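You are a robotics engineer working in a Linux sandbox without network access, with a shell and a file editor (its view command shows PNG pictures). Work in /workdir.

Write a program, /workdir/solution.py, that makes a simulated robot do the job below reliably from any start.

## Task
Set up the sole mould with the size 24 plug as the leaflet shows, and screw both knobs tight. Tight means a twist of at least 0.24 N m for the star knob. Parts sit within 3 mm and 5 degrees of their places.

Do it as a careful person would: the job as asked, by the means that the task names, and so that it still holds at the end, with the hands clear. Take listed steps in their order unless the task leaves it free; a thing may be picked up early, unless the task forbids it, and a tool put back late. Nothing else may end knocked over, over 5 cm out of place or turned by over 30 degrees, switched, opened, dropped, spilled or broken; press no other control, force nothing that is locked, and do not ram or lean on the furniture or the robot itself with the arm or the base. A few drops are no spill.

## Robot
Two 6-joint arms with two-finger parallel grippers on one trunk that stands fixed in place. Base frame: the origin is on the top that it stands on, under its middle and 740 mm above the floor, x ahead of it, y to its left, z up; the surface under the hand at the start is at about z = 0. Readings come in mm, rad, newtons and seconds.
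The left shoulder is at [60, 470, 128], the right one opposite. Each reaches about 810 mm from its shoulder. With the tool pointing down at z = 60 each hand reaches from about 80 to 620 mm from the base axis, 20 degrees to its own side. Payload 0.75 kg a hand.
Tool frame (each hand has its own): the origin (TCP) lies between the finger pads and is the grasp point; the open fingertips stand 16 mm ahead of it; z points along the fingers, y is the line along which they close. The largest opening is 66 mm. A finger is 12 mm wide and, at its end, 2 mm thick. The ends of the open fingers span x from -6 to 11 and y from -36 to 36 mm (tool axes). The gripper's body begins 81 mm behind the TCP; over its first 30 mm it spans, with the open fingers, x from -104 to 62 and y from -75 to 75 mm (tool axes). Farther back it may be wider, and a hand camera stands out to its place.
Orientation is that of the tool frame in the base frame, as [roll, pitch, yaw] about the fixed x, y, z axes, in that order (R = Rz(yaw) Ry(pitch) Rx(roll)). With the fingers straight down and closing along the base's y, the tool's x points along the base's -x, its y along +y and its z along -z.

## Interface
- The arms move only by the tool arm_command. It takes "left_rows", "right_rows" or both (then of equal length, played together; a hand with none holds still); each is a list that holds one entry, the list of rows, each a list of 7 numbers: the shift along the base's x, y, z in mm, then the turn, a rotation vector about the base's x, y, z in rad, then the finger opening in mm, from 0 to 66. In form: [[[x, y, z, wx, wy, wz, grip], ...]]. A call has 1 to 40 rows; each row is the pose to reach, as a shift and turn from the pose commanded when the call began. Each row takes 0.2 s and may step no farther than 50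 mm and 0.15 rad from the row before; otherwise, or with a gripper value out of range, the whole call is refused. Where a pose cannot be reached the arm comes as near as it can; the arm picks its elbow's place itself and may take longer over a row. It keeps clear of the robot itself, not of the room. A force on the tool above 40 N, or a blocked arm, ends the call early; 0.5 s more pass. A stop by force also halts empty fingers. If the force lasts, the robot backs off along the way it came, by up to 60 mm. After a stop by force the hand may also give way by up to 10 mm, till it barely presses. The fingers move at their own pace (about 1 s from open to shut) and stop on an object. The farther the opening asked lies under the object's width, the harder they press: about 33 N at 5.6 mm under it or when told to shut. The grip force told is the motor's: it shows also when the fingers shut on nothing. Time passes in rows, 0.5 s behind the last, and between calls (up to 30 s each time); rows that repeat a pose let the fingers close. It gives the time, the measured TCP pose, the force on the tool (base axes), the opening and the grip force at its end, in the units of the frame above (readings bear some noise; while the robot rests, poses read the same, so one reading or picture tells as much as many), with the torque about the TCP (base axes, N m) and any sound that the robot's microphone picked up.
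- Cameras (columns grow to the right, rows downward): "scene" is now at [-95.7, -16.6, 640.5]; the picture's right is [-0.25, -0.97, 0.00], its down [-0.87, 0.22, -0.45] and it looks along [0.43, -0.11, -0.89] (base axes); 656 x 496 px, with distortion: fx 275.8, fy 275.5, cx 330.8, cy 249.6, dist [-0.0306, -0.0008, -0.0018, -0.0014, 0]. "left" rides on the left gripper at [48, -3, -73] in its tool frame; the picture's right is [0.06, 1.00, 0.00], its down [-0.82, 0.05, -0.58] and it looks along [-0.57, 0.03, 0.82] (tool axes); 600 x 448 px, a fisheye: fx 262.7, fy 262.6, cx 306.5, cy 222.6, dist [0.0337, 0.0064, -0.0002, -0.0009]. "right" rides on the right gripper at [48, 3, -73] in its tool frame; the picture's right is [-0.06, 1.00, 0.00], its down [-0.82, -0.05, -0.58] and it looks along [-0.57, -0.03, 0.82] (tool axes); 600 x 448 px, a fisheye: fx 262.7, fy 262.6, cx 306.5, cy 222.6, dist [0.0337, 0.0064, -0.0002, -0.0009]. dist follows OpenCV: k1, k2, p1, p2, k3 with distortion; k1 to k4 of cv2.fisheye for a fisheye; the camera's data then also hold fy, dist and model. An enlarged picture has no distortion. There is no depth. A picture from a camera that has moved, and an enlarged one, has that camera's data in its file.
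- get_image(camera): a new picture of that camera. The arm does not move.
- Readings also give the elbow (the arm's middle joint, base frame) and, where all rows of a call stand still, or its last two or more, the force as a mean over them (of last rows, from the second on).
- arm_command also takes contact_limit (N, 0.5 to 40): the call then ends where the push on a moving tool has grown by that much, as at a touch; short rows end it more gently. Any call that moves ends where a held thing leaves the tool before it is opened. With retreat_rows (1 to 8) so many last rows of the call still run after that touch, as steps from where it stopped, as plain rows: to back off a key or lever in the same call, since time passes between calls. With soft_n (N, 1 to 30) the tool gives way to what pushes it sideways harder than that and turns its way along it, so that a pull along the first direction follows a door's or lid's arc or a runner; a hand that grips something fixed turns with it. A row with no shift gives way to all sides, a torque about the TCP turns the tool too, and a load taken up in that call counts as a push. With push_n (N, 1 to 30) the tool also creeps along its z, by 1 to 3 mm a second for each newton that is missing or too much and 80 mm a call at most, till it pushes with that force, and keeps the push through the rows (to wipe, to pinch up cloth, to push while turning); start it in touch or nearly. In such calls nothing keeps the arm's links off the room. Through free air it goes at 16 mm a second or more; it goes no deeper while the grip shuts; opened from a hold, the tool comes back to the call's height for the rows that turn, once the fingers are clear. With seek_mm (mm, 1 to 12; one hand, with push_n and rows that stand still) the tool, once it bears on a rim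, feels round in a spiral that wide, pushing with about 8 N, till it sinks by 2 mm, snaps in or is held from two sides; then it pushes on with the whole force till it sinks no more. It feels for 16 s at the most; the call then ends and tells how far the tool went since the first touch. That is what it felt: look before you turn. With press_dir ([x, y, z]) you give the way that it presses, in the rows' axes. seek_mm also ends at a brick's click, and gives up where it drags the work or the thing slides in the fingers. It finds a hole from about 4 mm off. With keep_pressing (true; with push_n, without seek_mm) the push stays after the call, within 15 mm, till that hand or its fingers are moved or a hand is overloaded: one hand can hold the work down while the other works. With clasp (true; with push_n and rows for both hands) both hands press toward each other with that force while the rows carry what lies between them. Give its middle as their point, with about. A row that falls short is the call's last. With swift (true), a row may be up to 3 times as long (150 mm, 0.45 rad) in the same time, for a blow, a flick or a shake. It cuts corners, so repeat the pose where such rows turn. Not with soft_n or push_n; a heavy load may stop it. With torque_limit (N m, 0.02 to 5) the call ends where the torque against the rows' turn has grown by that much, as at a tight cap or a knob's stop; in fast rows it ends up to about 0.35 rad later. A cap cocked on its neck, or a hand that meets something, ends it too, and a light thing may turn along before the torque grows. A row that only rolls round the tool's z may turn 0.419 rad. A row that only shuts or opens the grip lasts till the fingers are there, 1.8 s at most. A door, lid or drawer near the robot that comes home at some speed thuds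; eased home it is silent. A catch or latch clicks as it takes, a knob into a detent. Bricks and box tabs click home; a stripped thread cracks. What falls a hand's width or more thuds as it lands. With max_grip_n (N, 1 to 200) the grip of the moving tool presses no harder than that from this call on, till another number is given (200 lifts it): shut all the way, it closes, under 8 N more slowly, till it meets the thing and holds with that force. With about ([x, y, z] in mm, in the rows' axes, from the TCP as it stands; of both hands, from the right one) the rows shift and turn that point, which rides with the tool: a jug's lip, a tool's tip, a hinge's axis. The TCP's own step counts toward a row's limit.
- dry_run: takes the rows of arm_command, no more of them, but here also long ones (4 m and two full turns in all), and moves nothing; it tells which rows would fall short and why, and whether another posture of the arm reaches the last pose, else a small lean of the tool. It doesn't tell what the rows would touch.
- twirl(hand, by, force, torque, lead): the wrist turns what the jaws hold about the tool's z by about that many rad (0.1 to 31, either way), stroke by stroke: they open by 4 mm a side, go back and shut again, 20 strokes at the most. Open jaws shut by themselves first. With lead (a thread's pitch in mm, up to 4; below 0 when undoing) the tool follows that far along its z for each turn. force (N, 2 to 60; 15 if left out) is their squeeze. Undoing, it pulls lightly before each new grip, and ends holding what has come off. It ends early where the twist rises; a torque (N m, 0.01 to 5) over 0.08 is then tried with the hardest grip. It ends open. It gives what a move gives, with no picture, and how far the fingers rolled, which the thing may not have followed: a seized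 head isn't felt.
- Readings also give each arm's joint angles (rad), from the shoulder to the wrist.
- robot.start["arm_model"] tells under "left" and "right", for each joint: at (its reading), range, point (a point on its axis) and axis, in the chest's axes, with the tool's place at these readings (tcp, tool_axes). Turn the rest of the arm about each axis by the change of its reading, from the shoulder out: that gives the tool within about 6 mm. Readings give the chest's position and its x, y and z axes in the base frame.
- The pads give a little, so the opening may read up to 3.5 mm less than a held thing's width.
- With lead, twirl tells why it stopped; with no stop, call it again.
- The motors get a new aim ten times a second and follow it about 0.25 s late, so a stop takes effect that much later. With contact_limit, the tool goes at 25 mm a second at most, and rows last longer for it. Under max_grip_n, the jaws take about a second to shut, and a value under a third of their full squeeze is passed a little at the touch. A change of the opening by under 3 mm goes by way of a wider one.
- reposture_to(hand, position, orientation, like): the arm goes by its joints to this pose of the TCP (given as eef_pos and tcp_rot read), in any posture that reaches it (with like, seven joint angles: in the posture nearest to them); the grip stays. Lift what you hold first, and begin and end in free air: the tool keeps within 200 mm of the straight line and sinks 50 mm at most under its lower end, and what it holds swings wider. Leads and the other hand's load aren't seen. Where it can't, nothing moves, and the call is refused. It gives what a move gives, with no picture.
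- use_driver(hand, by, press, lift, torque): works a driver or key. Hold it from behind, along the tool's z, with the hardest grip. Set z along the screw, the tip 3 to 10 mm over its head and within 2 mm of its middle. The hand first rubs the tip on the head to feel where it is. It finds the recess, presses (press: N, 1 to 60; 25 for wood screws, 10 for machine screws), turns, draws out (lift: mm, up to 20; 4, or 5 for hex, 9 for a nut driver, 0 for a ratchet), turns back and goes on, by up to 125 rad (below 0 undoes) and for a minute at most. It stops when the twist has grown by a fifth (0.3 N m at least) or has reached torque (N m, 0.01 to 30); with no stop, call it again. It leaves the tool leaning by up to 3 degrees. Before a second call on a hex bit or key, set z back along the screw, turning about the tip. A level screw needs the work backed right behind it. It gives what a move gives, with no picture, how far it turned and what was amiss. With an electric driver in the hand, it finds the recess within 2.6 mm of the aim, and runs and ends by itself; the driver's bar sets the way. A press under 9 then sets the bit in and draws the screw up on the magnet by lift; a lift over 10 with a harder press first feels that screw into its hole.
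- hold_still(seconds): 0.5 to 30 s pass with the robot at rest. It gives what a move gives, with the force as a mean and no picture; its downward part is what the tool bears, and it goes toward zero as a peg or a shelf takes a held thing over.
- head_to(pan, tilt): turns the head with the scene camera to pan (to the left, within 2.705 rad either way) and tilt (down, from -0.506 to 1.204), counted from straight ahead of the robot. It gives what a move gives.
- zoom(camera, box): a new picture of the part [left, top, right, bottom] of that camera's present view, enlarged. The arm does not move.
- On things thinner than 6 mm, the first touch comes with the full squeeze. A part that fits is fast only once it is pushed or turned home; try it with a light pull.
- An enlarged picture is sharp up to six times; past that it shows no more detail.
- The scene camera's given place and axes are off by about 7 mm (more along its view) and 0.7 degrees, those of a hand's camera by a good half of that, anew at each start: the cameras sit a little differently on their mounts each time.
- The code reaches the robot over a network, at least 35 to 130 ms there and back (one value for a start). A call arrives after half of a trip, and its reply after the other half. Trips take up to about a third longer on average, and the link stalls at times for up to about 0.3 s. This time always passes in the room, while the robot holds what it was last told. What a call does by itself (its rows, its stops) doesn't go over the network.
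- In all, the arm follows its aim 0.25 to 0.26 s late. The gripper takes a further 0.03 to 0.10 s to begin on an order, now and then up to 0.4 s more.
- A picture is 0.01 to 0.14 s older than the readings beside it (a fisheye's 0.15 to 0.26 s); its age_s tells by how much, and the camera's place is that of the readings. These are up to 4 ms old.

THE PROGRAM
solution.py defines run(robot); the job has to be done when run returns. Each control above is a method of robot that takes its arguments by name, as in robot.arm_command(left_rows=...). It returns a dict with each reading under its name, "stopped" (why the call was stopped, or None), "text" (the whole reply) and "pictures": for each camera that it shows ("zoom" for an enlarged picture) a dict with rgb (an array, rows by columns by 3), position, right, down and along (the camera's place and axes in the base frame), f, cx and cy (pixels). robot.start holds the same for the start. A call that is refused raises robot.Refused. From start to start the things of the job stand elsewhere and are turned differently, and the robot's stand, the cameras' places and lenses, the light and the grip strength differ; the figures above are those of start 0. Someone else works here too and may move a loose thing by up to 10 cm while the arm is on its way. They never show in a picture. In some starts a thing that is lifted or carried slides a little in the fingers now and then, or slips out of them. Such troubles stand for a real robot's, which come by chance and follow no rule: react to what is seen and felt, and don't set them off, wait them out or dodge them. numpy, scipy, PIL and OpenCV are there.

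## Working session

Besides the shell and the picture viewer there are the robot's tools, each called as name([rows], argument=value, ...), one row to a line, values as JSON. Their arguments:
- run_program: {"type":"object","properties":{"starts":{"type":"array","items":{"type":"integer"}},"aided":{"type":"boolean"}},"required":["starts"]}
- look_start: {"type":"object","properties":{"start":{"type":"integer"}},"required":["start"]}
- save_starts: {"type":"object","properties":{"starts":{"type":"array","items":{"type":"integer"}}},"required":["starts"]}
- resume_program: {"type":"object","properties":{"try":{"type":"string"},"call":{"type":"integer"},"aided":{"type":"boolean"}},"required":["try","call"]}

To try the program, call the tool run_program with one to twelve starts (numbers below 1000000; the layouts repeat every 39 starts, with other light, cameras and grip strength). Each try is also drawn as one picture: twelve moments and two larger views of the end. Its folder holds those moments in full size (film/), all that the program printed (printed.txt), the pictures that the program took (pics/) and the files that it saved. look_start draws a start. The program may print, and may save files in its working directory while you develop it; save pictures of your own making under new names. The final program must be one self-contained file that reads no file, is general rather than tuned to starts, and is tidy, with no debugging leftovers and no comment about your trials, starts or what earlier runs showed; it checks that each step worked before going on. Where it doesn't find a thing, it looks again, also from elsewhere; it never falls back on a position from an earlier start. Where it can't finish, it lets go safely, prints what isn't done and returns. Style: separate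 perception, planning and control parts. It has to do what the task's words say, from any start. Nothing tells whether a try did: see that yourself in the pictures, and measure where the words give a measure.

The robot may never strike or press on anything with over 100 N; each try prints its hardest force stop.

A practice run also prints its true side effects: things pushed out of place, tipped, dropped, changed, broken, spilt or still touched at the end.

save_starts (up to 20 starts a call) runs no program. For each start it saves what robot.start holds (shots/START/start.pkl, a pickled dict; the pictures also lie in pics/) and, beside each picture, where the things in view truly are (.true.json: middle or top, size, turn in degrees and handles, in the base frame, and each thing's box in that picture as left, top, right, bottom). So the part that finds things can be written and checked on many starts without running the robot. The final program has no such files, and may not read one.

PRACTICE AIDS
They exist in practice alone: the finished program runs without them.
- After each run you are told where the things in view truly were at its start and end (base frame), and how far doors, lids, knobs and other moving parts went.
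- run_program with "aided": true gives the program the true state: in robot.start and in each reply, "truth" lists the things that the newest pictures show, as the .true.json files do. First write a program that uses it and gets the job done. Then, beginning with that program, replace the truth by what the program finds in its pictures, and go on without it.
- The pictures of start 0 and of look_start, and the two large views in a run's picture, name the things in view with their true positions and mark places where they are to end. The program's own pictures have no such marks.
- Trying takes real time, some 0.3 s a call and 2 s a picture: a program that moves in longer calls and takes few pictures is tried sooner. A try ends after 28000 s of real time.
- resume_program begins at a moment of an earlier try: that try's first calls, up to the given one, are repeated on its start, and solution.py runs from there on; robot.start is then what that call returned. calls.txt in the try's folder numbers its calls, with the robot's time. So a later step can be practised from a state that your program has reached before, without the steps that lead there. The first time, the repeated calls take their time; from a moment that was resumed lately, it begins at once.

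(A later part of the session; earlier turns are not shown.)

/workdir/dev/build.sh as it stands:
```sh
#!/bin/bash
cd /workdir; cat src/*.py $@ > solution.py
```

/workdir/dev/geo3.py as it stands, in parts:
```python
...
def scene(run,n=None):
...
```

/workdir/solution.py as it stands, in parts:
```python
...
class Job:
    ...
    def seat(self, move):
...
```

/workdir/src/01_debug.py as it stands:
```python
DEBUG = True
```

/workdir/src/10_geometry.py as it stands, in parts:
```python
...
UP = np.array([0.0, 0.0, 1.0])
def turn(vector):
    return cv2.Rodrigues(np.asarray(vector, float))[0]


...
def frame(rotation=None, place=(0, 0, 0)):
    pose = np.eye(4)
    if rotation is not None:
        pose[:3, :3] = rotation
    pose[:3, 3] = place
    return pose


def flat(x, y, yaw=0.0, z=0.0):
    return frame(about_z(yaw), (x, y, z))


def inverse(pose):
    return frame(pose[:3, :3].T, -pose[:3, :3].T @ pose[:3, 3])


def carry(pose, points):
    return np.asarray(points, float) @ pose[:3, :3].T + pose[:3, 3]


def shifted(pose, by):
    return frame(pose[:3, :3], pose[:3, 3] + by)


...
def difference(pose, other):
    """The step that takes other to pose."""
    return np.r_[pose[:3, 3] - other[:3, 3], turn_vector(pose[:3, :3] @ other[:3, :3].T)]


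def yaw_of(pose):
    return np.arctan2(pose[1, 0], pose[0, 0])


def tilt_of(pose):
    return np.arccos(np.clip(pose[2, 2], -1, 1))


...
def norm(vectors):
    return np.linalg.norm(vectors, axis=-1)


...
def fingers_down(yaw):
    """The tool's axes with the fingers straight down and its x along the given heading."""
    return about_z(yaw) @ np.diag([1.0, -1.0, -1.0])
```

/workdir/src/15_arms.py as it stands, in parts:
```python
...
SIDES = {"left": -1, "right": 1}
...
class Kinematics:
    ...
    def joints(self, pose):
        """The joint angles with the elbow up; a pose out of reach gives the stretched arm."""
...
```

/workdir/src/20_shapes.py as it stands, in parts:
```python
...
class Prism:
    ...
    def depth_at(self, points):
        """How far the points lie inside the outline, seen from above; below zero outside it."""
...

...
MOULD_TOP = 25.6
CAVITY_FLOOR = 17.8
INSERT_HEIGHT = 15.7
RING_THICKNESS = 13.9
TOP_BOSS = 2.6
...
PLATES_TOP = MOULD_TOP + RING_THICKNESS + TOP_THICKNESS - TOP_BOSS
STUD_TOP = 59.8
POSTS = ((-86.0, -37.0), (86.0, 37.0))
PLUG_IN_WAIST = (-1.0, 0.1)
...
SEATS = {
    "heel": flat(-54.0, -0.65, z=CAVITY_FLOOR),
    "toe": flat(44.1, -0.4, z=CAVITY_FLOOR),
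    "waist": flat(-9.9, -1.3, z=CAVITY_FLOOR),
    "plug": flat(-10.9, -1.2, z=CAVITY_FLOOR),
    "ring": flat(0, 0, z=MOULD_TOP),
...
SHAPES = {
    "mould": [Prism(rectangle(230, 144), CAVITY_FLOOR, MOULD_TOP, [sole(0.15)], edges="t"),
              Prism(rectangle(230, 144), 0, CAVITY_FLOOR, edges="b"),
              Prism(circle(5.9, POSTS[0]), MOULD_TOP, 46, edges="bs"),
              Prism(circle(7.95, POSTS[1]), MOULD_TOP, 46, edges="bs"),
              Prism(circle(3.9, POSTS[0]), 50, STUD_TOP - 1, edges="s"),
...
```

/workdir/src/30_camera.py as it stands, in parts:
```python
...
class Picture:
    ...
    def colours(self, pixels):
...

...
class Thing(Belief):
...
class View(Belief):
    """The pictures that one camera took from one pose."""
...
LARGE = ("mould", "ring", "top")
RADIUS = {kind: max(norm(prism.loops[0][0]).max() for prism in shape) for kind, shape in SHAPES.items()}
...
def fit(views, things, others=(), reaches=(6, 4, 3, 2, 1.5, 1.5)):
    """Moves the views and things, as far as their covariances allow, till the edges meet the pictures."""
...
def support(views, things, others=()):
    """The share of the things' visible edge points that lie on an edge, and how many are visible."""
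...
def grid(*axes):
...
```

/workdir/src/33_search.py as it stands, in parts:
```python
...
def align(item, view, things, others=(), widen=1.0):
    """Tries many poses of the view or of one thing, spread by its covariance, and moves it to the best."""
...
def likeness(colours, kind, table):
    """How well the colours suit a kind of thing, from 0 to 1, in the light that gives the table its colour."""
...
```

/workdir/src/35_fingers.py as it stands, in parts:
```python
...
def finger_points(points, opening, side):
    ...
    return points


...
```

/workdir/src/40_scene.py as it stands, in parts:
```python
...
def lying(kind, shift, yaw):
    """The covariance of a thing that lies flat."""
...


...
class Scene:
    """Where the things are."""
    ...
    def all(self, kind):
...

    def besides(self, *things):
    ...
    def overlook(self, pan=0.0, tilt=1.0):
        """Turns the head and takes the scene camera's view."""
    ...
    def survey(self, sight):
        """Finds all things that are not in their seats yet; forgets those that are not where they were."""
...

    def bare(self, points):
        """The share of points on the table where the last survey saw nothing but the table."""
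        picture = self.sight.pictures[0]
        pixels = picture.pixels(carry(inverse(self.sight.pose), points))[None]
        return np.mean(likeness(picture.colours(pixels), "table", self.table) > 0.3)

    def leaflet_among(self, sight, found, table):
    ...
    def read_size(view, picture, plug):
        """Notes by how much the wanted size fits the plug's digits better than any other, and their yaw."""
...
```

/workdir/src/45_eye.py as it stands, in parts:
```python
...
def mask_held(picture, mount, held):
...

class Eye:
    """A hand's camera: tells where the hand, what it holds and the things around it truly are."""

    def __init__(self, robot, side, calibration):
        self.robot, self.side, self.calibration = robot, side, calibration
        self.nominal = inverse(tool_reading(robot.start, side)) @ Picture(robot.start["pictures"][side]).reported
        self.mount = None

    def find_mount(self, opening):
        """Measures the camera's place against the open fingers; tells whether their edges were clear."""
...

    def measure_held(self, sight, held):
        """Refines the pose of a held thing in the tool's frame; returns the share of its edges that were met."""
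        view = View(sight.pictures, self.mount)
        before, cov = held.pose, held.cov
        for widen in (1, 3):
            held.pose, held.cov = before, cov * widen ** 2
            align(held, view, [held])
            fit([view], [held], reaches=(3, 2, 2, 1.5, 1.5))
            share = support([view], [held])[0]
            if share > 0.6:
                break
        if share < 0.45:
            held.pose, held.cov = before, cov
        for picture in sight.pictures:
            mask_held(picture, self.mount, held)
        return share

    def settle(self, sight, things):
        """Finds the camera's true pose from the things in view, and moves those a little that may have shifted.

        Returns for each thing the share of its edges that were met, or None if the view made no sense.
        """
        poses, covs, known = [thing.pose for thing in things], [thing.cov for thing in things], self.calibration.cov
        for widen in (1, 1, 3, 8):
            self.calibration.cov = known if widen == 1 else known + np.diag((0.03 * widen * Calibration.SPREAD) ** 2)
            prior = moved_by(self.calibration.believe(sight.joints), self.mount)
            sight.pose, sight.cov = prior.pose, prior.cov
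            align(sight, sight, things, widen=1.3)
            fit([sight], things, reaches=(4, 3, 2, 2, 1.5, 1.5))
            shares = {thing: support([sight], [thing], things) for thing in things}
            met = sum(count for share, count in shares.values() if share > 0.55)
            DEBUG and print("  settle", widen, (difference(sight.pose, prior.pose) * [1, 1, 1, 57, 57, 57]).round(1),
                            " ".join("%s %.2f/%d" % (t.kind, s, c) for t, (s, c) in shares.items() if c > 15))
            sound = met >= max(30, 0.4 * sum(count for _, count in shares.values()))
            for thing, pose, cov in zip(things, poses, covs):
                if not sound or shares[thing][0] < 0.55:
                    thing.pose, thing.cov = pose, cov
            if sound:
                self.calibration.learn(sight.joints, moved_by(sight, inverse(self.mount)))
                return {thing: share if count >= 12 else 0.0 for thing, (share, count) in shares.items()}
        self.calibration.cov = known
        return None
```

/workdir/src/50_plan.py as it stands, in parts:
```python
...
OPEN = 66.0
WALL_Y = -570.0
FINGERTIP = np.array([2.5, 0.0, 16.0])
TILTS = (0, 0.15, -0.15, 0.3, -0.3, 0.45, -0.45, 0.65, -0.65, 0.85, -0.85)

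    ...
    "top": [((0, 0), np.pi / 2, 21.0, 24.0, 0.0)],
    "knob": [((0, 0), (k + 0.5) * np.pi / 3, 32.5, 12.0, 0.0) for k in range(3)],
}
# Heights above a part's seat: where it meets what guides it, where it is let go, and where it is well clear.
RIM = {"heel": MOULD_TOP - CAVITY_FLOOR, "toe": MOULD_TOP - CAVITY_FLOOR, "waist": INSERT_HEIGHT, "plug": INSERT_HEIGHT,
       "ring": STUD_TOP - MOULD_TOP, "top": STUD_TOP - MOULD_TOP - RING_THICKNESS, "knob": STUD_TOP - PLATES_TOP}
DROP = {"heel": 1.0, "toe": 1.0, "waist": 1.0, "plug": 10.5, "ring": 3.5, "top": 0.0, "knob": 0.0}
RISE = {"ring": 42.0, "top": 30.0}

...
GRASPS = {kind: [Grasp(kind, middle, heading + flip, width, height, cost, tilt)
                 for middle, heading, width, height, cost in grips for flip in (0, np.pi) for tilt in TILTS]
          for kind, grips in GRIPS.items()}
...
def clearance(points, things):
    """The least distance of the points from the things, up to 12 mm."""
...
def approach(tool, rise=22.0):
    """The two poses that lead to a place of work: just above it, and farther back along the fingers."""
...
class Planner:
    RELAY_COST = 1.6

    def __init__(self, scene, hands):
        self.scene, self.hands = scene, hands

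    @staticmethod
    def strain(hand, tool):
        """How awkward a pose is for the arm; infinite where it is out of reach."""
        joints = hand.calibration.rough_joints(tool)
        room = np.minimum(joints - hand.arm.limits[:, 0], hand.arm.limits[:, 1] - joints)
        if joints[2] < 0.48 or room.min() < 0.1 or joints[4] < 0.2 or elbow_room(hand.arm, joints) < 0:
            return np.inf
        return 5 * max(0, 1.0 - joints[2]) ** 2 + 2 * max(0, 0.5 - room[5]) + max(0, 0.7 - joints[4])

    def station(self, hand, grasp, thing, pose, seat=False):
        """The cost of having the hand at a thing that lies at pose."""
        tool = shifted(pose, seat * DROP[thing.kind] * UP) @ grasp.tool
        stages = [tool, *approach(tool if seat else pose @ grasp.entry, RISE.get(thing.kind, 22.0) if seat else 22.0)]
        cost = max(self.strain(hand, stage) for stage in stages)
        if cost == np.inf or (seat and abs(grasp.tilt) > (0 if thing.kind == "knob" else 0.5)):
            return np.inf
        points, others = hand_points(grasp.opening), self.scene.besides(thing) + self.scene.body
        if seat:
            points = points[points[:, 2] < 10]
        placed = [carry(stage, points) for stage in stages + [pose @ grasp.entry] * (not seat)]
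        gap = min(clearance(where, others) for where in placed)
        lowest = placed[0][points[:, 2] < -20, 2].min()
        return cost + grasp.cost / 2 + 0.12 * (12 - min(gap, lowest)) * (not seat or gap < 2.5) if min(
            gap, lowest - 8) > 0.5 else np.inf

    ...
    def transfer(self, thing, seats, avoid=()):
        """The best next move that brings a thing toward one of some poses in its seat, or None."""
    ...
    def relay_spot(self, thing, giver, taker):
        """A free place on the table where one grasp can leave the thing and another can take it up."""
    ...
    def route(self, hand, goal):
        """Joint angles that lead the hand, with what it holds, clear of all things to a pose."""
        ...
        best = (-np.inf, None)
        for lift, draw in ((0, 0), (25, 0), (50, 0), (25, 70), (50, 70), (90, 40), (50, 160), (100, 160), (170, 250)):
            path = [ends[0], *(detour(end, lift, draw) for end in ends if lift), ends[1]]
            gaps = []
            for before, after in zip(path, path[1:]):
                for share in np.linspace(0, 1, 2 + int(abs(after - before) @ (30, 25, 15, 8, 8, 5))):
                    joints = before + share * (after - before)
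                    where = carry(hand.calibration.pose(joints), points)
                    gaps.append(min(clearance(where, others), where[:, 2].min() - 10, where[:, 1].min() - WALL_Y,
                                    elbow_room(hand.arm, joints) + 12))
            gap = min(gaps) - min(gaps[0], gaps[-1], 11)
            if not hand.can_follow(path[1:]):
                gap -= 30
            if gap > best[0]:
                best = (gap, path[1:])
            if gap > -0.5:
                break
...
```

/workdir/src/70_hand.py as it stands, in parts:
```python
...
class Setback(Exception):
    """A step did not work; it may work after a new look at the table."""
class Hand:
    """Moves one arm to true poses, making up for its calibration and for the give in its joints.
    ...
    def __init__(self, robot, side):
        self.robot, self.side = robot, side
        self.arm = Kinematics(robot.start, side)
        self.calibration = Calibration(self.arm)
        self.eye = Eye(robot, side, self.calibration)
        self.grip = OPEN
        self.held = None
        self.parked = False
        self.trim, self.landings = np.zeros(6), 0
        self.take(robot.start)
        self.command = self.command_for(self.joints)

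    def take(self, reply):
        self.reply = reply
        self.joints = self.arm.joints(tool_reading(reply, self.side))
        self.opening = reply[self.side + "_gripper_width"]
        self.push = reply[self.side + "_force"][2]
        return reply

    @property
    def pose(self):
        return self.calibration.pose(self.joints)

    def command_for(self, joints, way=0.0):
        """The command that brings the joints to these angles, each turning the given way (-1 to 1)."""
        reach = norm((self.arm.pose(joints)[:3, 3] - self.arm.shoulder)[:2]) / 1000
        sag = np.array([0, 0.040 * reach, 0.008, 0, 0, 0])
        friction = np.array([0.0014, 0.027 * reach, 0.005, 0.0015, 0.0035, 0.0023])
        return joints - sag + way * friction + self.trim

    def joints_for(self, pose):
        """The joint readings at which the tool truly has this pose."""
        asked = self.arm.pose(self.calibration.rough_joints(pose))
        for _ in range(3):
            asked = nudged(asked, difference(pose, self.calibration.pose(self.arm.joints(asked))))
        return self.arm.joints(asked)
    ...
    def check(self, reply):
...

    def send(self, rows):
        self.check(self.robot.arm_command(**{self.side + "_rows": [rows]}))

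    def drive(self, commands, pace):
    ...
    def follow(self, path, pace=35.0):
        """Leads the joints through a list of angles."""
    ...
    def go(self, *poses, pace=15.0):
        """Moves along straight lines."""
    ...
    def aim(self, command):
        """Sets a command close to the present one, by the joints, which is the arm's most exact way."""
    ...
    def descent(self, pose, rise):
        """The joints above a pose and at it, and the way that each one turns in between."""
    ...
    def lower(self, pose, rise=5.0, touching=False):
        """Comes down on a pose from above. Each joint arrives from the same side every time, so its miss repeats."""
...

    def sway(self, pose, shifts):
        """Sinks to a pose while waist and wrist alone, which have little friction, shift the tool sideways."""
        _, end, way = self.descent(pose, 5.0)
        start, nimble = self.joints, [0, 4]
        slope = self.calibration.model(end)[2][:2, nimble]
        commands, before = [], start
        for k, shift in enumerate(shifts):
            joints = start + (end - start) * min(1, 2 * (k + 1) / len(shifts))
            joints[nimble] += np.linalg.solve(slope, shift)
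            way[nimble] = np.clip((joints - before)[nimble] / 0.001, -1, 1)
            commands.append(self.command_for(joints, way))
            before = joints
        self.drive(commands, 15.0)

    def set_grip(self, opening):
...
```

View /workdir/runs/004_start5/pics/003_zoom.png

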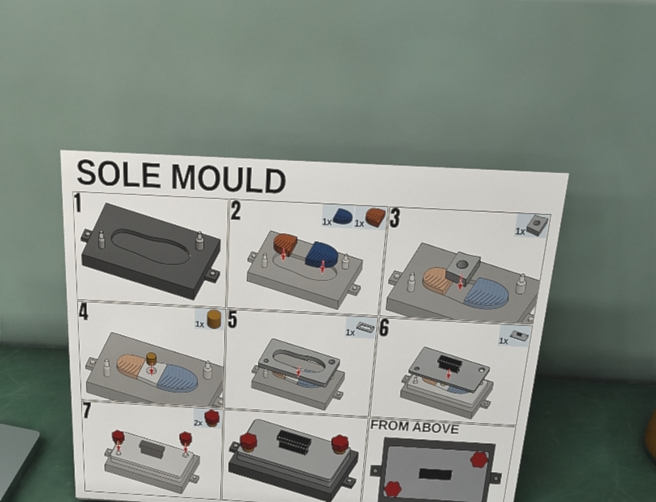

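```bash
cd /workdir; cp -r src /workdir/dev/src_before_job; python3 - <<'EOF'
import re
def sub(f,a,b,n=1):
    s=open(f).read(); assert s.count(a)>=1,(f,a); open(f,'w').write(s.replace(a,b) if n==0 else s.replace(a,b,n))

# ---- planner
f='src/50_plan.py'
sub(f,'WALL_Y = -570.0\n','WALL_Y = -570.0\nWALL_BEHIND_MOULD = 365.0\n')
sub(f,'np.pi / 3, 32.5, 12.0','np.pi / 3, 34.5, 12.0')
sub(f,'''# Heights above a part's seat: where it meets what guides it, where it is let go, and where it is well clear.
RIM = {"heel": MOULD_TOP - CAVITY_FLOOR, "toe": MOULD_TOP - CAVITY_FLOOR, "waist": INSERT_HEIGHT, "plug": INSERT_HEIGHT,
       "ring": STUD_TOP - MOULD_TOP, "top": STUD_TOP - MOULD_TOP - RING_THICKNESS, "knob": STUD_TOP - PLATES_TOP}
DROP = {"heel": 1.0, "toe": 1.0, "waist": 1.0, "plug": 10.5, "ring": 3.5, "top": 0.0, "knob": 0.0}
''','''# Heights above a part's seat: of the rims that it has to pass, where it is let go, and where it is well clear.
CAVITY_DEPTH = MOULD_TOP - CAVITY_FLOOR
RIMS = {"heel": [CAVITY_DEPTH], "toe": [CAVITY_DEPTH], "waist": [INSERT_HEIGHT, CAVITY_DEPTH], "plug": [INSERT_HEIGHT],
        "ring": [STUD_TOP - MOULD_TOP, INSERT_HEIGHT - CAVITY_DEPTH], "top": [STUD_TOP - SEATS["top"][2, 3], TOP_BOSS],
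        "knob": [STUD_TOP - PLATES_TOP - 1]}
DROP = {"heel": 1.0, "toe": 1.0, "waist": 1.0, "plug": 10.5, "ring": 3.5, "top": -0.5, "knob": 6.0}
''')
sub(f,'''    @staticmethod
    def strain''','''    def room(self, points):
        """How far the points keep from the walls."""
        behind = [mould.place[0] + WALL_BEHIND_MOULD - points[:, 0].max() for mould in self.scene.all("mould")]
        return min(behind + [points[:, 1].min() - WALL_Y + 10]) - 10

    @staticmethod
    def strain''')
sub(f,"gap = min(clearance(where, others) for where in placed)","gap = min(min(clearance(where, others), self.room(where)) for where in placed)")
sub(f,"where[:, 2].min() - 10, where[:, 1].min() - WALL_Y,","where[:, 2].min() - 40, self.room(where),")

# ---- eye
f='src/45_eye.py'
s=open(f).read()
a=s.index('    def measure_held'); b=s.index('    def settle')
s=s[:a]+'''    def measure_held(self, sight, held):
        """Refines the pose of a held thing in the tool's frame, and hides it from further use of the pictures."""
        share = measure(View(sight.pictures, self.mount), held)
        for picture in sight.pictures:
            mask_held(picture, self.mount, held)
        return share

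'''+s[b:]
s=s.replace('''class Eye:''','''def measure(view, thing, others=()):
    """Searches a thing's pose within its covariance, or wider; returns the share of its edges that were met."""
    before, cov, tries = thing.pose, thing.cov, []
    for widen in (1, 2.5, 5):
        thing.pose, thing.cov = before, cov * widen ** 2
        align(thing, view, [thing], others)
        fit([view], [thing], others, reaches=(3, 2, 2, 1.5, 1.5))
        tries.append((support([view], [thing], others)[0], thing.pose))
        if tries[-1][0] > 0.66:
            break
    share, pose = max(tries, key=lambda result: result[0] + 0.05 * (result is tries[0]))
    thing.pose = pose if share > 0.45 else before
    return share


class Eye:''')
s=s.replace("def settle(self, sight, things):","def settle(self, sight, things, others=()):")
s=s.replace("align(sight, sight, things, widen=1.3)","align(sight, sight, things, others, widen=1.3)")
s=s.replace("fit([sight], things, reaches=(4, 3, 2, 2, 1.5, 1.5))","fit([sight], things, others, reaches=(4, 3, 2, 2, 1.5, 1.5))")
s=s.replace("support([sight], [thing], things) for","support([sight], [thing], [*things, *others]) for")
s=s.replace('''            met = sum(count for share, count in shares.values() if share > 0.55)
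''','''            met = sum(count for share, count in shares.values() if share > 0.55)
            shown = sum(count for _, count in shares.values())
''').replace("0.4 * sum(count for _, count in shares.values()))","0.4 * shown)")
s=s.replace('''        self.calibration.cov = known
        return None''','''            if shown < 30:
                break
        self.calibration.cov = known
        sight.pose = self.calibration.pose(sight.joints) @ self.mount
        return {}''').replace("Returns for each thing the share of its edges that were met, or None if the view made no sense.","Returns for each thing the share of its edges that were met; nothing if the view made no sense.")
open(f,'w').write(s)

# ---- scene
f='src/40_scene.py'
sub(f,'''    def bare(self, points):
        """The share of points on the table where the last survey saw nothing but the table."""
        picture = self.sight.pictures[0]
        pixels = picture.pixels(carry(inverse(self.sight.pose), points))[None]
        return np.mean(likeness(picture.colours(pixels), "table", self.table) > 0.3)
''','''    def bare(self, points, sight=None):
        """The share of the points where a sight, or else the last survey, shows nothing but the table."""
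        sight = sight or self.sight
        pixels = sight.pictures[0].pixels(carry(inverse(sight.pose), points))[None]
        return np.mean(likeness(sight.pictures[0].colours(pixels), "table", self.table) > 0.3)

    def disturbed(self, sight):
        """Whether the table shows where a loose thing should be."""
        for thing in self.things:
            if thing.kind in SEATS or thing.kind in ("knob", "tin"):
                prism = thing.shape[0]
                points = grid(*[np.linspace(-1, 1, 21) * RADIUS[thing.kind]] * 2, [prism.top])
                points = carry(thing.pose, points[prism.depth_at(points) > 3])
                if not thing.seated and self.bare(points, sight) > 0.3:
                    DEBUG and print("disturbed", thing.kind, self.bare(points, sight))
                    return True
        return False
''')

# ---- hand
f='src/70_hand.py'
sub(f,'''    def send(self, rows):
        self.check(self.robot.arm_command(**{self.side + "_rows": [rows]}))
''','''    def send(self, rows, **limits):
        self.check(self.robot.arm_command(**{self.side + "_rows": [rows]}, **limits))
''')
sub(f,'''    def sway(self''','''    def sink(self, pose):
        """Goes on down after a landing, with all joints still turning the same way."""
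        _, end, way = self.descent(pose, 5.0)
        self.aim(self.command_for(end, way))

    def lift(self, height):
        """Rises straight up."""
        self.go(shifted(self.pose, height * UP))

    def roll(self, angle, pace, torque=None):
        """Turns the wrist clockwise, seen from above; tells whether it got there without meeting the torque."""
        axis, count = self.arm.pose(self.command)[:3, 2], int(np.ceil(abs(angle) / pace + 1e-6))
        rows = [[0.0, 0.0, 0.0, *map(float, axis * angle * min(1, (k + 1) / count)), float(self.grip)]
                for k in range(count + 1)]
        try:
            self.send(rows, **({"torque_limit": torque} if torque else {}))
        except Setback:
            DEBUG and print("  roll stopped:", self.reply["stopped"])
            if not torque or "torque" not in self.reply["stopped"]:
                raise
            return False
        self.command = self.command + np.eye(6)[5] * angle * self.arm.sense
        return True

    @property
    def twist(self):
        """The torque that the hand puts on what it turns clockwise."""
        return -np.dot(self.reply[self.side + "_wrist_torque"], self.arm.pose(self.joints)[:3, 2])

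    def sway(self''')
EOF
cat > src/80_job.py <<'EOF'
STEPS = ("heel", "toe", "waist", "plug", "ring", "top", "knob", "knob")
NAMES = {"heel": "heel insert", "toe": "toe insert", "waist": "waist insert", "plug": "size 24 plug",
         "ring": "ring plate", "top": "top plate", "knob": "star knob", "mould": "mould"}
# Where the hands wait, as x, distance to the side and z, and the head's pan and tilt, for each way of looking.
LOOKOUTS = (((290, 450, 300), 0.0, 1.0), ((130, 250, 330), -0.45, 1.0), ((130, 250, 330), 0.45, 1.0),
            ((400, 420, 330), 0.0, 1.2))
# Heel and toe go in a little short of their ends, and are then pushed there to make room for the waist.
END_PLAY = {"heel": -1.5, "toe": 0.6}
TIGHT = 0.42
ROLL_LIMIT = 2.78


def lowest_and_highest(kind, pose, goal):
    """How far the lowest and the highest point of a part's underside are above where they are to be."""
    outline = SHAPES[kind][0].loops[0][0][::8]
    heights = carry(pose, np.c_[outline, np.zeros(len(outline))])[:, 2] - goal[2, 3]
    return heights.min(), heights.max()


def spiral(radius):
    """Sideways shifts that wind out to a radius and back to the middle."""
    angle = np.linspace(0, 6 * np.pi, 25)[1:]
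    return radius * np.c_[np.cos(angle), np.sin(angle)] * np.clip(np.minimum(angle / 4.5, (angle[-1] - angle) / 3), 0, 1)[:, None]


class Job:
    def __init__(self, robot):
        self.robot = robot
        self.scene = Scene(robot)
        self.hands = [Hand(robot, side) for side in SIDES]
        self.planner = Planner(self.scene, self.hands)
        self.failed_grasps, self.wrong_plugs = [], []
        self.stale = True
        self.done = 0

    # -- Looking --

    def park(self, place=LOOKOUTS[0][0]):
        for hand in sorted(self.hands, key=lambda hand: hand.parked is not None):
            if hand.parked != place:
                pose = frame(fingers_down(np.pi), np.multiply(place, (1, -SIDES[hand.side], 1)))
                hand.follow(self.planner.route(hand, pose), pace=48)
                hand.parked = place

    def candidates(self, kind):
        things = [thing for thing in self.scene.all(kind) if not thing.seated]
        if kind == "plug":
            things = [plug for plug in things if all(norm(plug.place - place) > 8 for place in self.wrong_plugs)]
            return [plug for plug in sorted(things, key=lambda plug: plug.size)[-1:] if plug.size > -0.05]
        return things

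    def find(self, kind):
        """The loose parts of a kind, after a look at the table with both arms out of the way."""
        for place, pan, tilt in LOOKOUTS:
            self.park(place)
            sight = self.scene.overlook(pan, tilt)
            if self.stale or self.scene.disturbed(sight) or not self.candidates(kind):
                self.scene.survey(sight)
            self.stale = not self.scene.all("mould")
            if not self.stale and self.candidates(kind):
                self.park()
                return self.candidates(kind)
        raise Setback(f"the {NAMES['mould' if self.stale else kind]} was not found")

    def wake(self, hand):
        """Before its first work, a hand gets its bearings over the mould."""
        if hand.eye.mount is not None:
            return
        for heading, height in ((0.7, 130), (-0.5, 110), (1.7, 120)):
            side = SIDES[hand.side]
            place = self.scene.mould.place + (-70, -90 * side, height)
            hand.follow(self.planner.route(hand, frame(fingers_down(np.pi + heading * side), place)))
            if hand.eye.mount is not None or hand.eye.find_mount(hand.opening):
                self.look(hand)
        if hand.eye.mount is None:
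            raise Setback(f"the {hand.side} camera does not show the fingers")

    def loosen(self, target=None):
        """Allows for things having shifted a little since the last picture."""
        for thing in self.scene.things:
            shift, yaw = (0, 0) if thing.kind in ("mould", "leaflet") else (2.0, 0.03) if thing is target else (0.6, 0.008)
            thing.cov = lying(thing.kind, shift, yaw)

    def look(self, hand):
        """Measures where the hand truly is, and how it holds its part."""
        sight = hand.eye.take(hand.joints, hand.opening)
        if hand.held:
            hand.held.cov = np.diag(np.square([1.5, 0.7, 1.5, 0.03, 0.06, 0.03]))
            before = hand.held.pose
            share = hand.eye.measure_held(sight, hand.held)
            DEBUG and print("  held", round(share, 2), (difference(hand.held.pose, before) * [1, 1, 1, 57, 57, 57]).round(1))
            if share < 0.45 or not hand.holding:
                raise Setback(f"the {NAMES[hand.held.kind]} has slipped")
        self.loosen()
        hand.eye.settle(sight, self.scene.things)

    def look_at(self, hand, thing, read=False):
        """Measures where a loose thing lies; with read, also the size on a plug."""
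        sight = hand.eye.take(hand.joints, hand.opening, (thing.place + 15 * UP, 20) if read else None)
        self.loosen(thing)
        if hand.eye.settle(sight, self.scene.things).get(thing, 0) < 0.55:
            raise Setback(f"the {NAMES[thing.kind]} is not where it was")
        if read:
            self.scene.read_size(sight, sight.pictures[-1], thing)
            if thing.size < 0:
                self.wrong_plugs.append(thing.place)
                raise Setback("the plug is of another size")

    def inspect(self, hand, thing, spread):
        """Measures also the height and tilt of a thing that was let go; tells whether it was seen."""
        sight, others = hand.eye.take(hand.joints, hand.opening), self.scene.besides(thing)
        self.loosen()
        hand.eye.settle(sight, others, [thing])
        thing.cov = np.diag(np.square(spread))
        before = thing.pose
        share = measure(View(sight.pictures, sight.pose), thing, others)
        DEBUG and print("  inspect", thing.kind, round(share, 2), (difference(thing.pose, before) * [1, 1, 1, 57, 57, 57]).round(1))
        return share > 0.45

    # -- Picking and placing --

    def pick(self, move):
        hand, thing, grasp = move.hand, move.thing, move.grasp
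        hand.grip = grasp.opening
        hand.follow(self.planner.route(hand, approach(thing.pose @ grasp.entry)[1]))
        self.look_at(hand, thing)
        hand.go(approach(thing.pose @ grasp.entry)[0])
        self.look_at(hand, thing, read=thing.kind == "plug")
        self.failed_grasps.append((hand, grasp))
        hand.lower(shifted(thing.pose @ grasp.entry, 16 * UP))
        hand.sink(thing.pose @ grasp.entry)
        if thing.kind == "toe":
            hand.go(thing.pose @ grasp.tool)
        DEBUG and print("  at", (difference(hand.pose, thing.pose @ grasp.tool) * [1, 1, 1, 57, 57, 57]).round(1))
        hand.set_grip(0)
        DEBUG and print("  gripped", hand.opening, grasp.width, hand.reply[hand.side + "_gripper_force"])
        if abs(hand.opening + 0.7 - grasp.width) > 3.5:
            raise Setback(f"the fingers missed the {NAMES[thing.kind]}")
        self.scene.things.remove(thing)
        hand.held, hand.grasp = Thing(thing.kind, inverse(hand.pose) @ thing.pose), grasp
        hand.held.pose[1, 3] = inverse(grasp.tool)[1, 3]
        hand.held.size = thing.size
        hand.go(*approach(hand.pose, RISE.get(thing.kind, 22.0) if thing.place[2] > 5 else 22.0))
        self.look(hand)
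        self.failed_grasps.pop()

    def bring(self, hand, goal, rise):
        """Carries the held part to a place above its goal."""
        near, over = approach(goal @ inverse(hand.held.pose), rise)
        hand.follow(self.planner.route(hand, over))
        self.look(hand)

    def release(self, hand):
        """Lets go of the held part; returns it as a thing of the scene."""
        thing, hand.held = hand.held, None
        thing.pose = hand.pose @ thing.pose
        self.scene.things.append(thing)
        hand.set_grip(min(hand.grasp.opening, hand.opening + 12))
        return thing

    def put_down(self, hand, goal):
        """Sets the held part on the table."""
        self.bring(hand, goal, 22.0)
        hand.lower(hand.tool_for(goal, 6))
        self.look(hand)
        hand.sink(hand.tool_for(goal, -0.5))
        thing = self.release(hand)
        thing.pose = flat(*thing.place[:2], yaw_of(thing.pose))
        hand.go(*approach(hand.pose))

    def aim_for(self, kind, goal):
        """The seat, made to suit the parts that lie around it."""
        if kind == "waist":
            mould = self.scene.mould.pose
            slack = [(inverse(mould @ SEATS[end]) @ self.scene.all(end)[0].pose)[0, 3] for end in ("heel", "toe")]
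            return goal @ flat(np.clip(np.mean(slack), -1, 1), 0)
        if kind == "plug":
            return frame(goal[:3, :3], carry(self.scene.all("waist")[0].pose, (*PLUG_IN_WAIST, 0)))
        return goal @ flat(-END_PLAY.get(kind, 0), 0)

    def hover(self, hand, goal, height):
        """Brings the held part exactly over its seat."""
        for k in range(4):
            hand.lower(hand.tool_for(self.aim_for(hand.held.kind, goal), height))
            if k != 1:
                self.look(hand)
            miss = difference(hand.pose @ hand.held.pose, shifted(self.aim_for(hand.held.kind, goal), height * UP))
            DEBUG and print("  hover", (miss * [1, 1, 1, 57, 57, 57]).round(1))
            if k > 1 and norm(miss[:2]) < 0.7:
                break

    def release_height(self, hand):
        """The height above its seat down to which the part can be led before the fingertips touch."""
        kind = hand.held.kind
        tips = np.concatenate([finger_points([(-2.3, 1, 16), (7.4, 1, 16)], hand.opening, side) for side in (-1, 1)])
        spare = carry(inverse(hand.held.pose), tips)[:, 2].min()
        return max(DROP[kind], RIMS[kind][-1] + 1.2 - spare)

    def passes(self, hand, goal, rim, first):
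        """Sinks the part lightly past a rim, feeling around if it catches there."""
        kind = hand.held.kind
        height = max(rim - (4.5 if kind in LARGE else 3.0), self.release_height(hand))
        tool = hand.tool_for(goal, height)
        if first:
            hand.lower(tool, rim + 5 - height, touching=True)
        else:
            hand.sink(tool)
        for swayed in (False, True):
            self.look(hand)
            low, high = lowest_and_highest(kind, hand.pose @ hand.held.pose, goal)
            DEBUG and print("  rim %.1f aim %.1f low %.1f high %.1f" % (rim, height, low, high),
                            (difference(hand.pose @ hand.held.pose, goal) * [1, 1, 1, 57, 57, 57]).round(1), hand.push)
            if high < rim - 1:
                return True
            if not swayed:
                hand.sway(shifted(tool, -UP), spiral(1.5))
        return False

    def insert(self, hand, seat):
        """Leads the held part down into its seat."""
        kind = hand.held.kind
        rims = RIMS[kind]
        self.bring(hand, shifted(seat, DROP[kind] * UP), RISE.get(kind, 22.0))
        hand.go(hand.tool_for(seat, rims[0] + 10))
        for _ in range(5):
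            self.look(hand)
            if self.planner.strain(hand, hand.tool_for(seat, 0)) == np.inf or tilt_of(
                    hand.held.pose @ hand.grasp.tool) > 0.35:
                break
            self.hover(hand, seat, rims[0] + 3)
            goal = self.aim_for(kind, seat)
            if all(self.passes(hand, goal, rim, rim == rims[0]) for rim in rims):
                hand.sink(hand.tool_for(goal, self.release_height(hand)))
                if kind in END_PLAY:
                    hand.go(hand.tool_for(seat @ flat(2.0 * np.sign(END_PLAY[kind]), 0), self.release_height(hand)))
                DEBUG and print("  down", (difference(hand.pose @ hand.held.pose, seat) * [1, 1, 1, 57, 57, 57]).round(1), hand.push)
                return
            hand.lift(rims[0] + 6 - lowest_and_highest(kind, hand.pose @ hand.held.pose, seat)[0])
        raise Setback(f"the {NAMES[kind]} does not go in")

    def leave(self, hand, seat):
        """Lets go of the part in its seat, and checks that it sits there."""
        thing = self.release(hand)
        thing.pose = flat(*thing.place[:2], yaw_of(thing.pose), seat[2, 3])
        hand.go(*approach(hand.pose, 16.0))
        spread = (0.5, 0.5, 3, 0.01, 0.01, 0) if thing.kind == "plug" else (0.8, 0.8, 1.2, 0.02, 0.02, 0.015)
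        seen = self.inspect(hand, thing, spread)
        low, high = lowest_and_highest(thing.kind, thing.pose, seat)
        DEBUG and print("  left", thing.kind, seen, round(low, 1), round(high, 1),
                        (difference(thing.pose, seat) * [1, 1, 1, 57, 57, 57]).round(1))
        if not seen or high > 2.5 or norm((thing.place - seat[:3, 3])[:2]) > 2.8:
            raise Setback(f"the {NAMES[thing.kind]} does not sit in its place")
        thing.pose = flat(*thing.place[:2], yaw_of(thing.pose), seat[2, 3])
        thing.seated = True

    # -- The knobs --

    def start_knob(self, hand, seat):
        """Gives the held knob, which is on its stud, its first turn."""
        hand.roll(ROLL_LIMIT - hand.arm.sense * hand.joints[5], 0.3, torque=0.2)
        knob = self.release(hand)
        knob.pose = flat(*seat[:2, 3], yaw_of(knob.pose), knob.place[2])
        knob.seated = True
        return knob

    def regrip(self, hand, knob):
        """Winds the open hand back and takes the knob again; returns how high that still stands."""
        for looked in (False, True):
            tools = [knob.pose @ grasp.tool for grasp in GRASPS["knob"] if not grasp.tilt]
            rolls = [hand.arm.sense * hand.joints_for(tool)[5] for tool in tools]
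            if not looked:
                choice = np.argmin([roll if roll > -ROLL_LIMIT else np.inf for roll in rolls])
                hand.roll(rolls[choice] - hand.arm.sense * hand.joints[5], 0.41)
                if not self.inspect(hand, knob, (0.3, 0.3, 1.0, 0, 0, 0.06)):
                    raise Setback("the star knob is not on its stud")
        hand.lower(tools[choice], 3)
        hand.set_grip(0)
        if abs(hand.opening - GRASPS["knob"][0].width) > 3.5:
            raise Setback("the fingers missed the star knob")
        return knob.place[2] - PLATES_TOP

    def tighten(self, hand, knob):
        """Screws the knob down stroke by stroke, and then twists it in small steps till it is tight."""
        for _ in range(14):
            height = self.regrip(hand, knob)
            grip = inverse(hand.pose) @ knob.pose
            before = hand.joints[5]
            free = hand.roll(ROLL_LIMIT - 0.3 - hand.arm.sense * hand.joints[5], 0.3 if height > 1.9 else 0.13, torque=0.15)
            twists = [hand.twist]
            while (not free or twists[-1] > 0.15) and hand.arm.sense * hand.command[5] < ROLL_LIMIT + 0.15 and min(twists[-2:] + [0] * (len(twists) < 2)) < TIGHT:
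                hand.roll(0.05 if twists[-1] < TIGHT else 0.005, 0.1)
                twists.append(hand.twist)
            turned = abs(hand.joints[5] - before)
            DEBUG and print("  stroke from %.1f turned %.2f" % (height, turned), free, np.round(twists, 2), hand.opening, hand.push)
            knob.pose = flat(*knob.place[:2], yaw_of(hand.pose @ grip), max(PLATES_TOP, knob.place[2] - 0.2 * turned))
            hand.set_grip(50)
            if len(twists) > 1 and min(twists[-2:]) >= TIGHT:
                break
        else:
            raise Setback("the star knob does not get tight")
        seen = self.inspect(hand, knob, (0.3, 0.3, 1.0, 0, 0, 0.06))
        DEBUG and print("  tight at", knob.place[2] - PLATES_TOP)
        hand.go(*approach(hand.pose))
        if not seen or knob.place[2] > PLATES_TOP + 2:
            raise Setback("the star knob is stuck above the plate")

    # -- The steps --

    def seats(self, kind):
        mould = self.scene.mould.pose
        if kind != "knob":
            return [mould @ SEATS[kind]]
        return [mould @ flat(*post, k * np.pi / 6, PLATES_TOP) for post in POSTS for k in range(12)
                if all(norm(carry(mould, (*post, 0))[:2] - knob.place[:2]) > 10 for knob in self.scene.all(kind))]

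    def fit_part(self, kind):
        """Takes a part to its seat, by way of the table where one grasp cannot do it."""
        for _ in range(4):
            moves = [self.planner.transfer(thing, self.seats(kind), self.failed_grasps) for thing in self.find(kind)]
            if not any(moves):
                raise Setback(f"the {NAMES[kind]} is out of reach")
            move = min(filter(None, moves), key=lambda move: move.cost)
            hand = move.hand
            DEBUG and print("MOVE", kind, hand.side, round(move.cost, 2), move.grasp.tilt, move.final, move.thing.place.round(), move.goal[:2, 3].round())
            self.wake(hand)
            self.pick(move)
            if not move.final:
                self.put_down(hand, move.goal)
                continue
            self.insert(hand, move.goal)
            if kind == "knob":
                self.tighten(hand, self.start_knob(hand, move.goal))
            else:
                self.leave(hand, move.goal)
            return
        raise Setback(f"the {NAMES[kind]} cannot be brought to the mould")

    def let_go(self, hand):
        """Brings a hand out of its work, and sets down on the table what it still holds."""
        if hand.held and hand.holding:
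            kind = hand.held.kind
            hand.lift(max(5.0, 75 - (hand.pose @ hand.held.pose)[2, 3]))
            lying_there = Thing(kind, hand.pose @ hand.held.pose)
            spot = self.planner.relay_spot(lying_there, (hand, hand.grasp), (hand, hand.grasp))
            if spot is not None:
                self.put_down(hand, spot)
                return
        hand.held = None
        if hand.parked is None:
            hand.set_grip(min(OPEN, max(hand.grip, hand.opening + 12)))
            hand.lift(max(5.0, 100 - hand.pose[2, 3]))

    def recover(self):
        self.stale = True
        for hand in self.hands:
            for _ in range(3):
                try:
                    self.let_go(hand)
                    break
                except Setback as why:
                    print("While letting go:", why)

    def work(self):
        """Does the steps in their order, each with several attempts; tells whether all were done."""
        setbacks = 0
        while self.done < len(STEPS) and setbacks < 6:
            try:
                self.fit_part(STEPS[self.done])
                print("Done:", NAMES[STEPS[self.done]])
                self.done, setbacks = self.done + 1, 0
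                self.failed_grasps.clear()
                DEBUG and CHECKPOINT(self)
            except (Setback, self.robot.Refused) as why:
                print("Setback:", why)
                setbacks += 1
                self.recover()
        return self.done == len(STEPS)


EOF
cat > src/90_main.py <<'EOF'
def run(robot):
    job = Job(robot)
    if not job.work():
        print("Not done:", ", ".join(NAMES[kind] for kind in STEPS[job.done:]))
    try:
        job.park()
    except Setback as why:
        print("The hands are not parked:", why)
EOF
python3 - <<'EOF'
def sub(f,a,b,n=1):
    s=open(f).read(); assert s.count(a)>=1,(f,a); open(f,'w').write(s.replace(a,b) if n==0 else s.replace(a,b,n))
f='/workdir/src/70_hand.py'
sub(f,"self.parked = False","self.parked = None",0)
sub(f,"        self.held = None\n","        self.held = self.grasp = None\n")
sub(f,'''    def command_for(''','''    @property
    def holding(self):
        return self.grip == 0 and self.opening > 0.6 * self.grasp.width

    def tool_for(self, goal, height):
        """The tool's pose that has the held part at a height above a goal."""
        return shifted(goal, height * UP) @ inverse(self.held.pose)

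    def command_for(''')
EOF
cat > dev/ck.py <<'EOF'

import pickle,os,time
np.set_printoptions(precision=2,suppress=True,linewidth=200)
class Counting:
    def __init__(s,r,n=0): s.r=r;s.n=n;s.start=r.start;s.Refused=r.Refused
    def __getattr__(s,k):
        f=getattr(s.r,k)
        def g(**a):
            s.n+=1
            return f(**a)
        return g
def CHECKPOINT(j,name=None):
    robot=j.robot;name=name or 'ck%d'%j.done
    class P(pickle.Pickler):
        def persistent_id(s,o):
            if o is robot: return 'robot'
            if isinstance(o,type) and globals().get(o.__name__) is o: return ('c',o.__name__)
            if isinstance(o,Prism):
                for k,v in SHAPES.items():
                    for i,p in enumerate(v):
                        if p is o: return ('p',k,i)
    print('CHECKPOINT',name,robot.n,max(h.reply['time_s'] for h in j.hands),'real %.0f'%(time.time()-T0))
    with open(name+'.pkl','wb') as f: P(f).dump((j,robot.n))
def load(path,robot):
    class U(pickle.Unpickler):
        def persistent_load(s,i): return robot if i=='robot' else globals()[i[1]] if i[0]=='c' else SHAPES[i[1]][i[2]]
    j,robot.n=U(open(path,'rb')).load();return j
T0=time.time()
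_print=print
def print(*a,**k):
    _print('%4d'%(ROBOT[0].n if ROBOT else 0),*a,**k)
ROBOT=[]
_run=run
def run(robot):
    robot=Counting(robot);ROBOT.append(robot);_run(robot)
EOF
dev/build.sh dev/ck.py; python3 -c "import solution"
```

```text
(no output)
```

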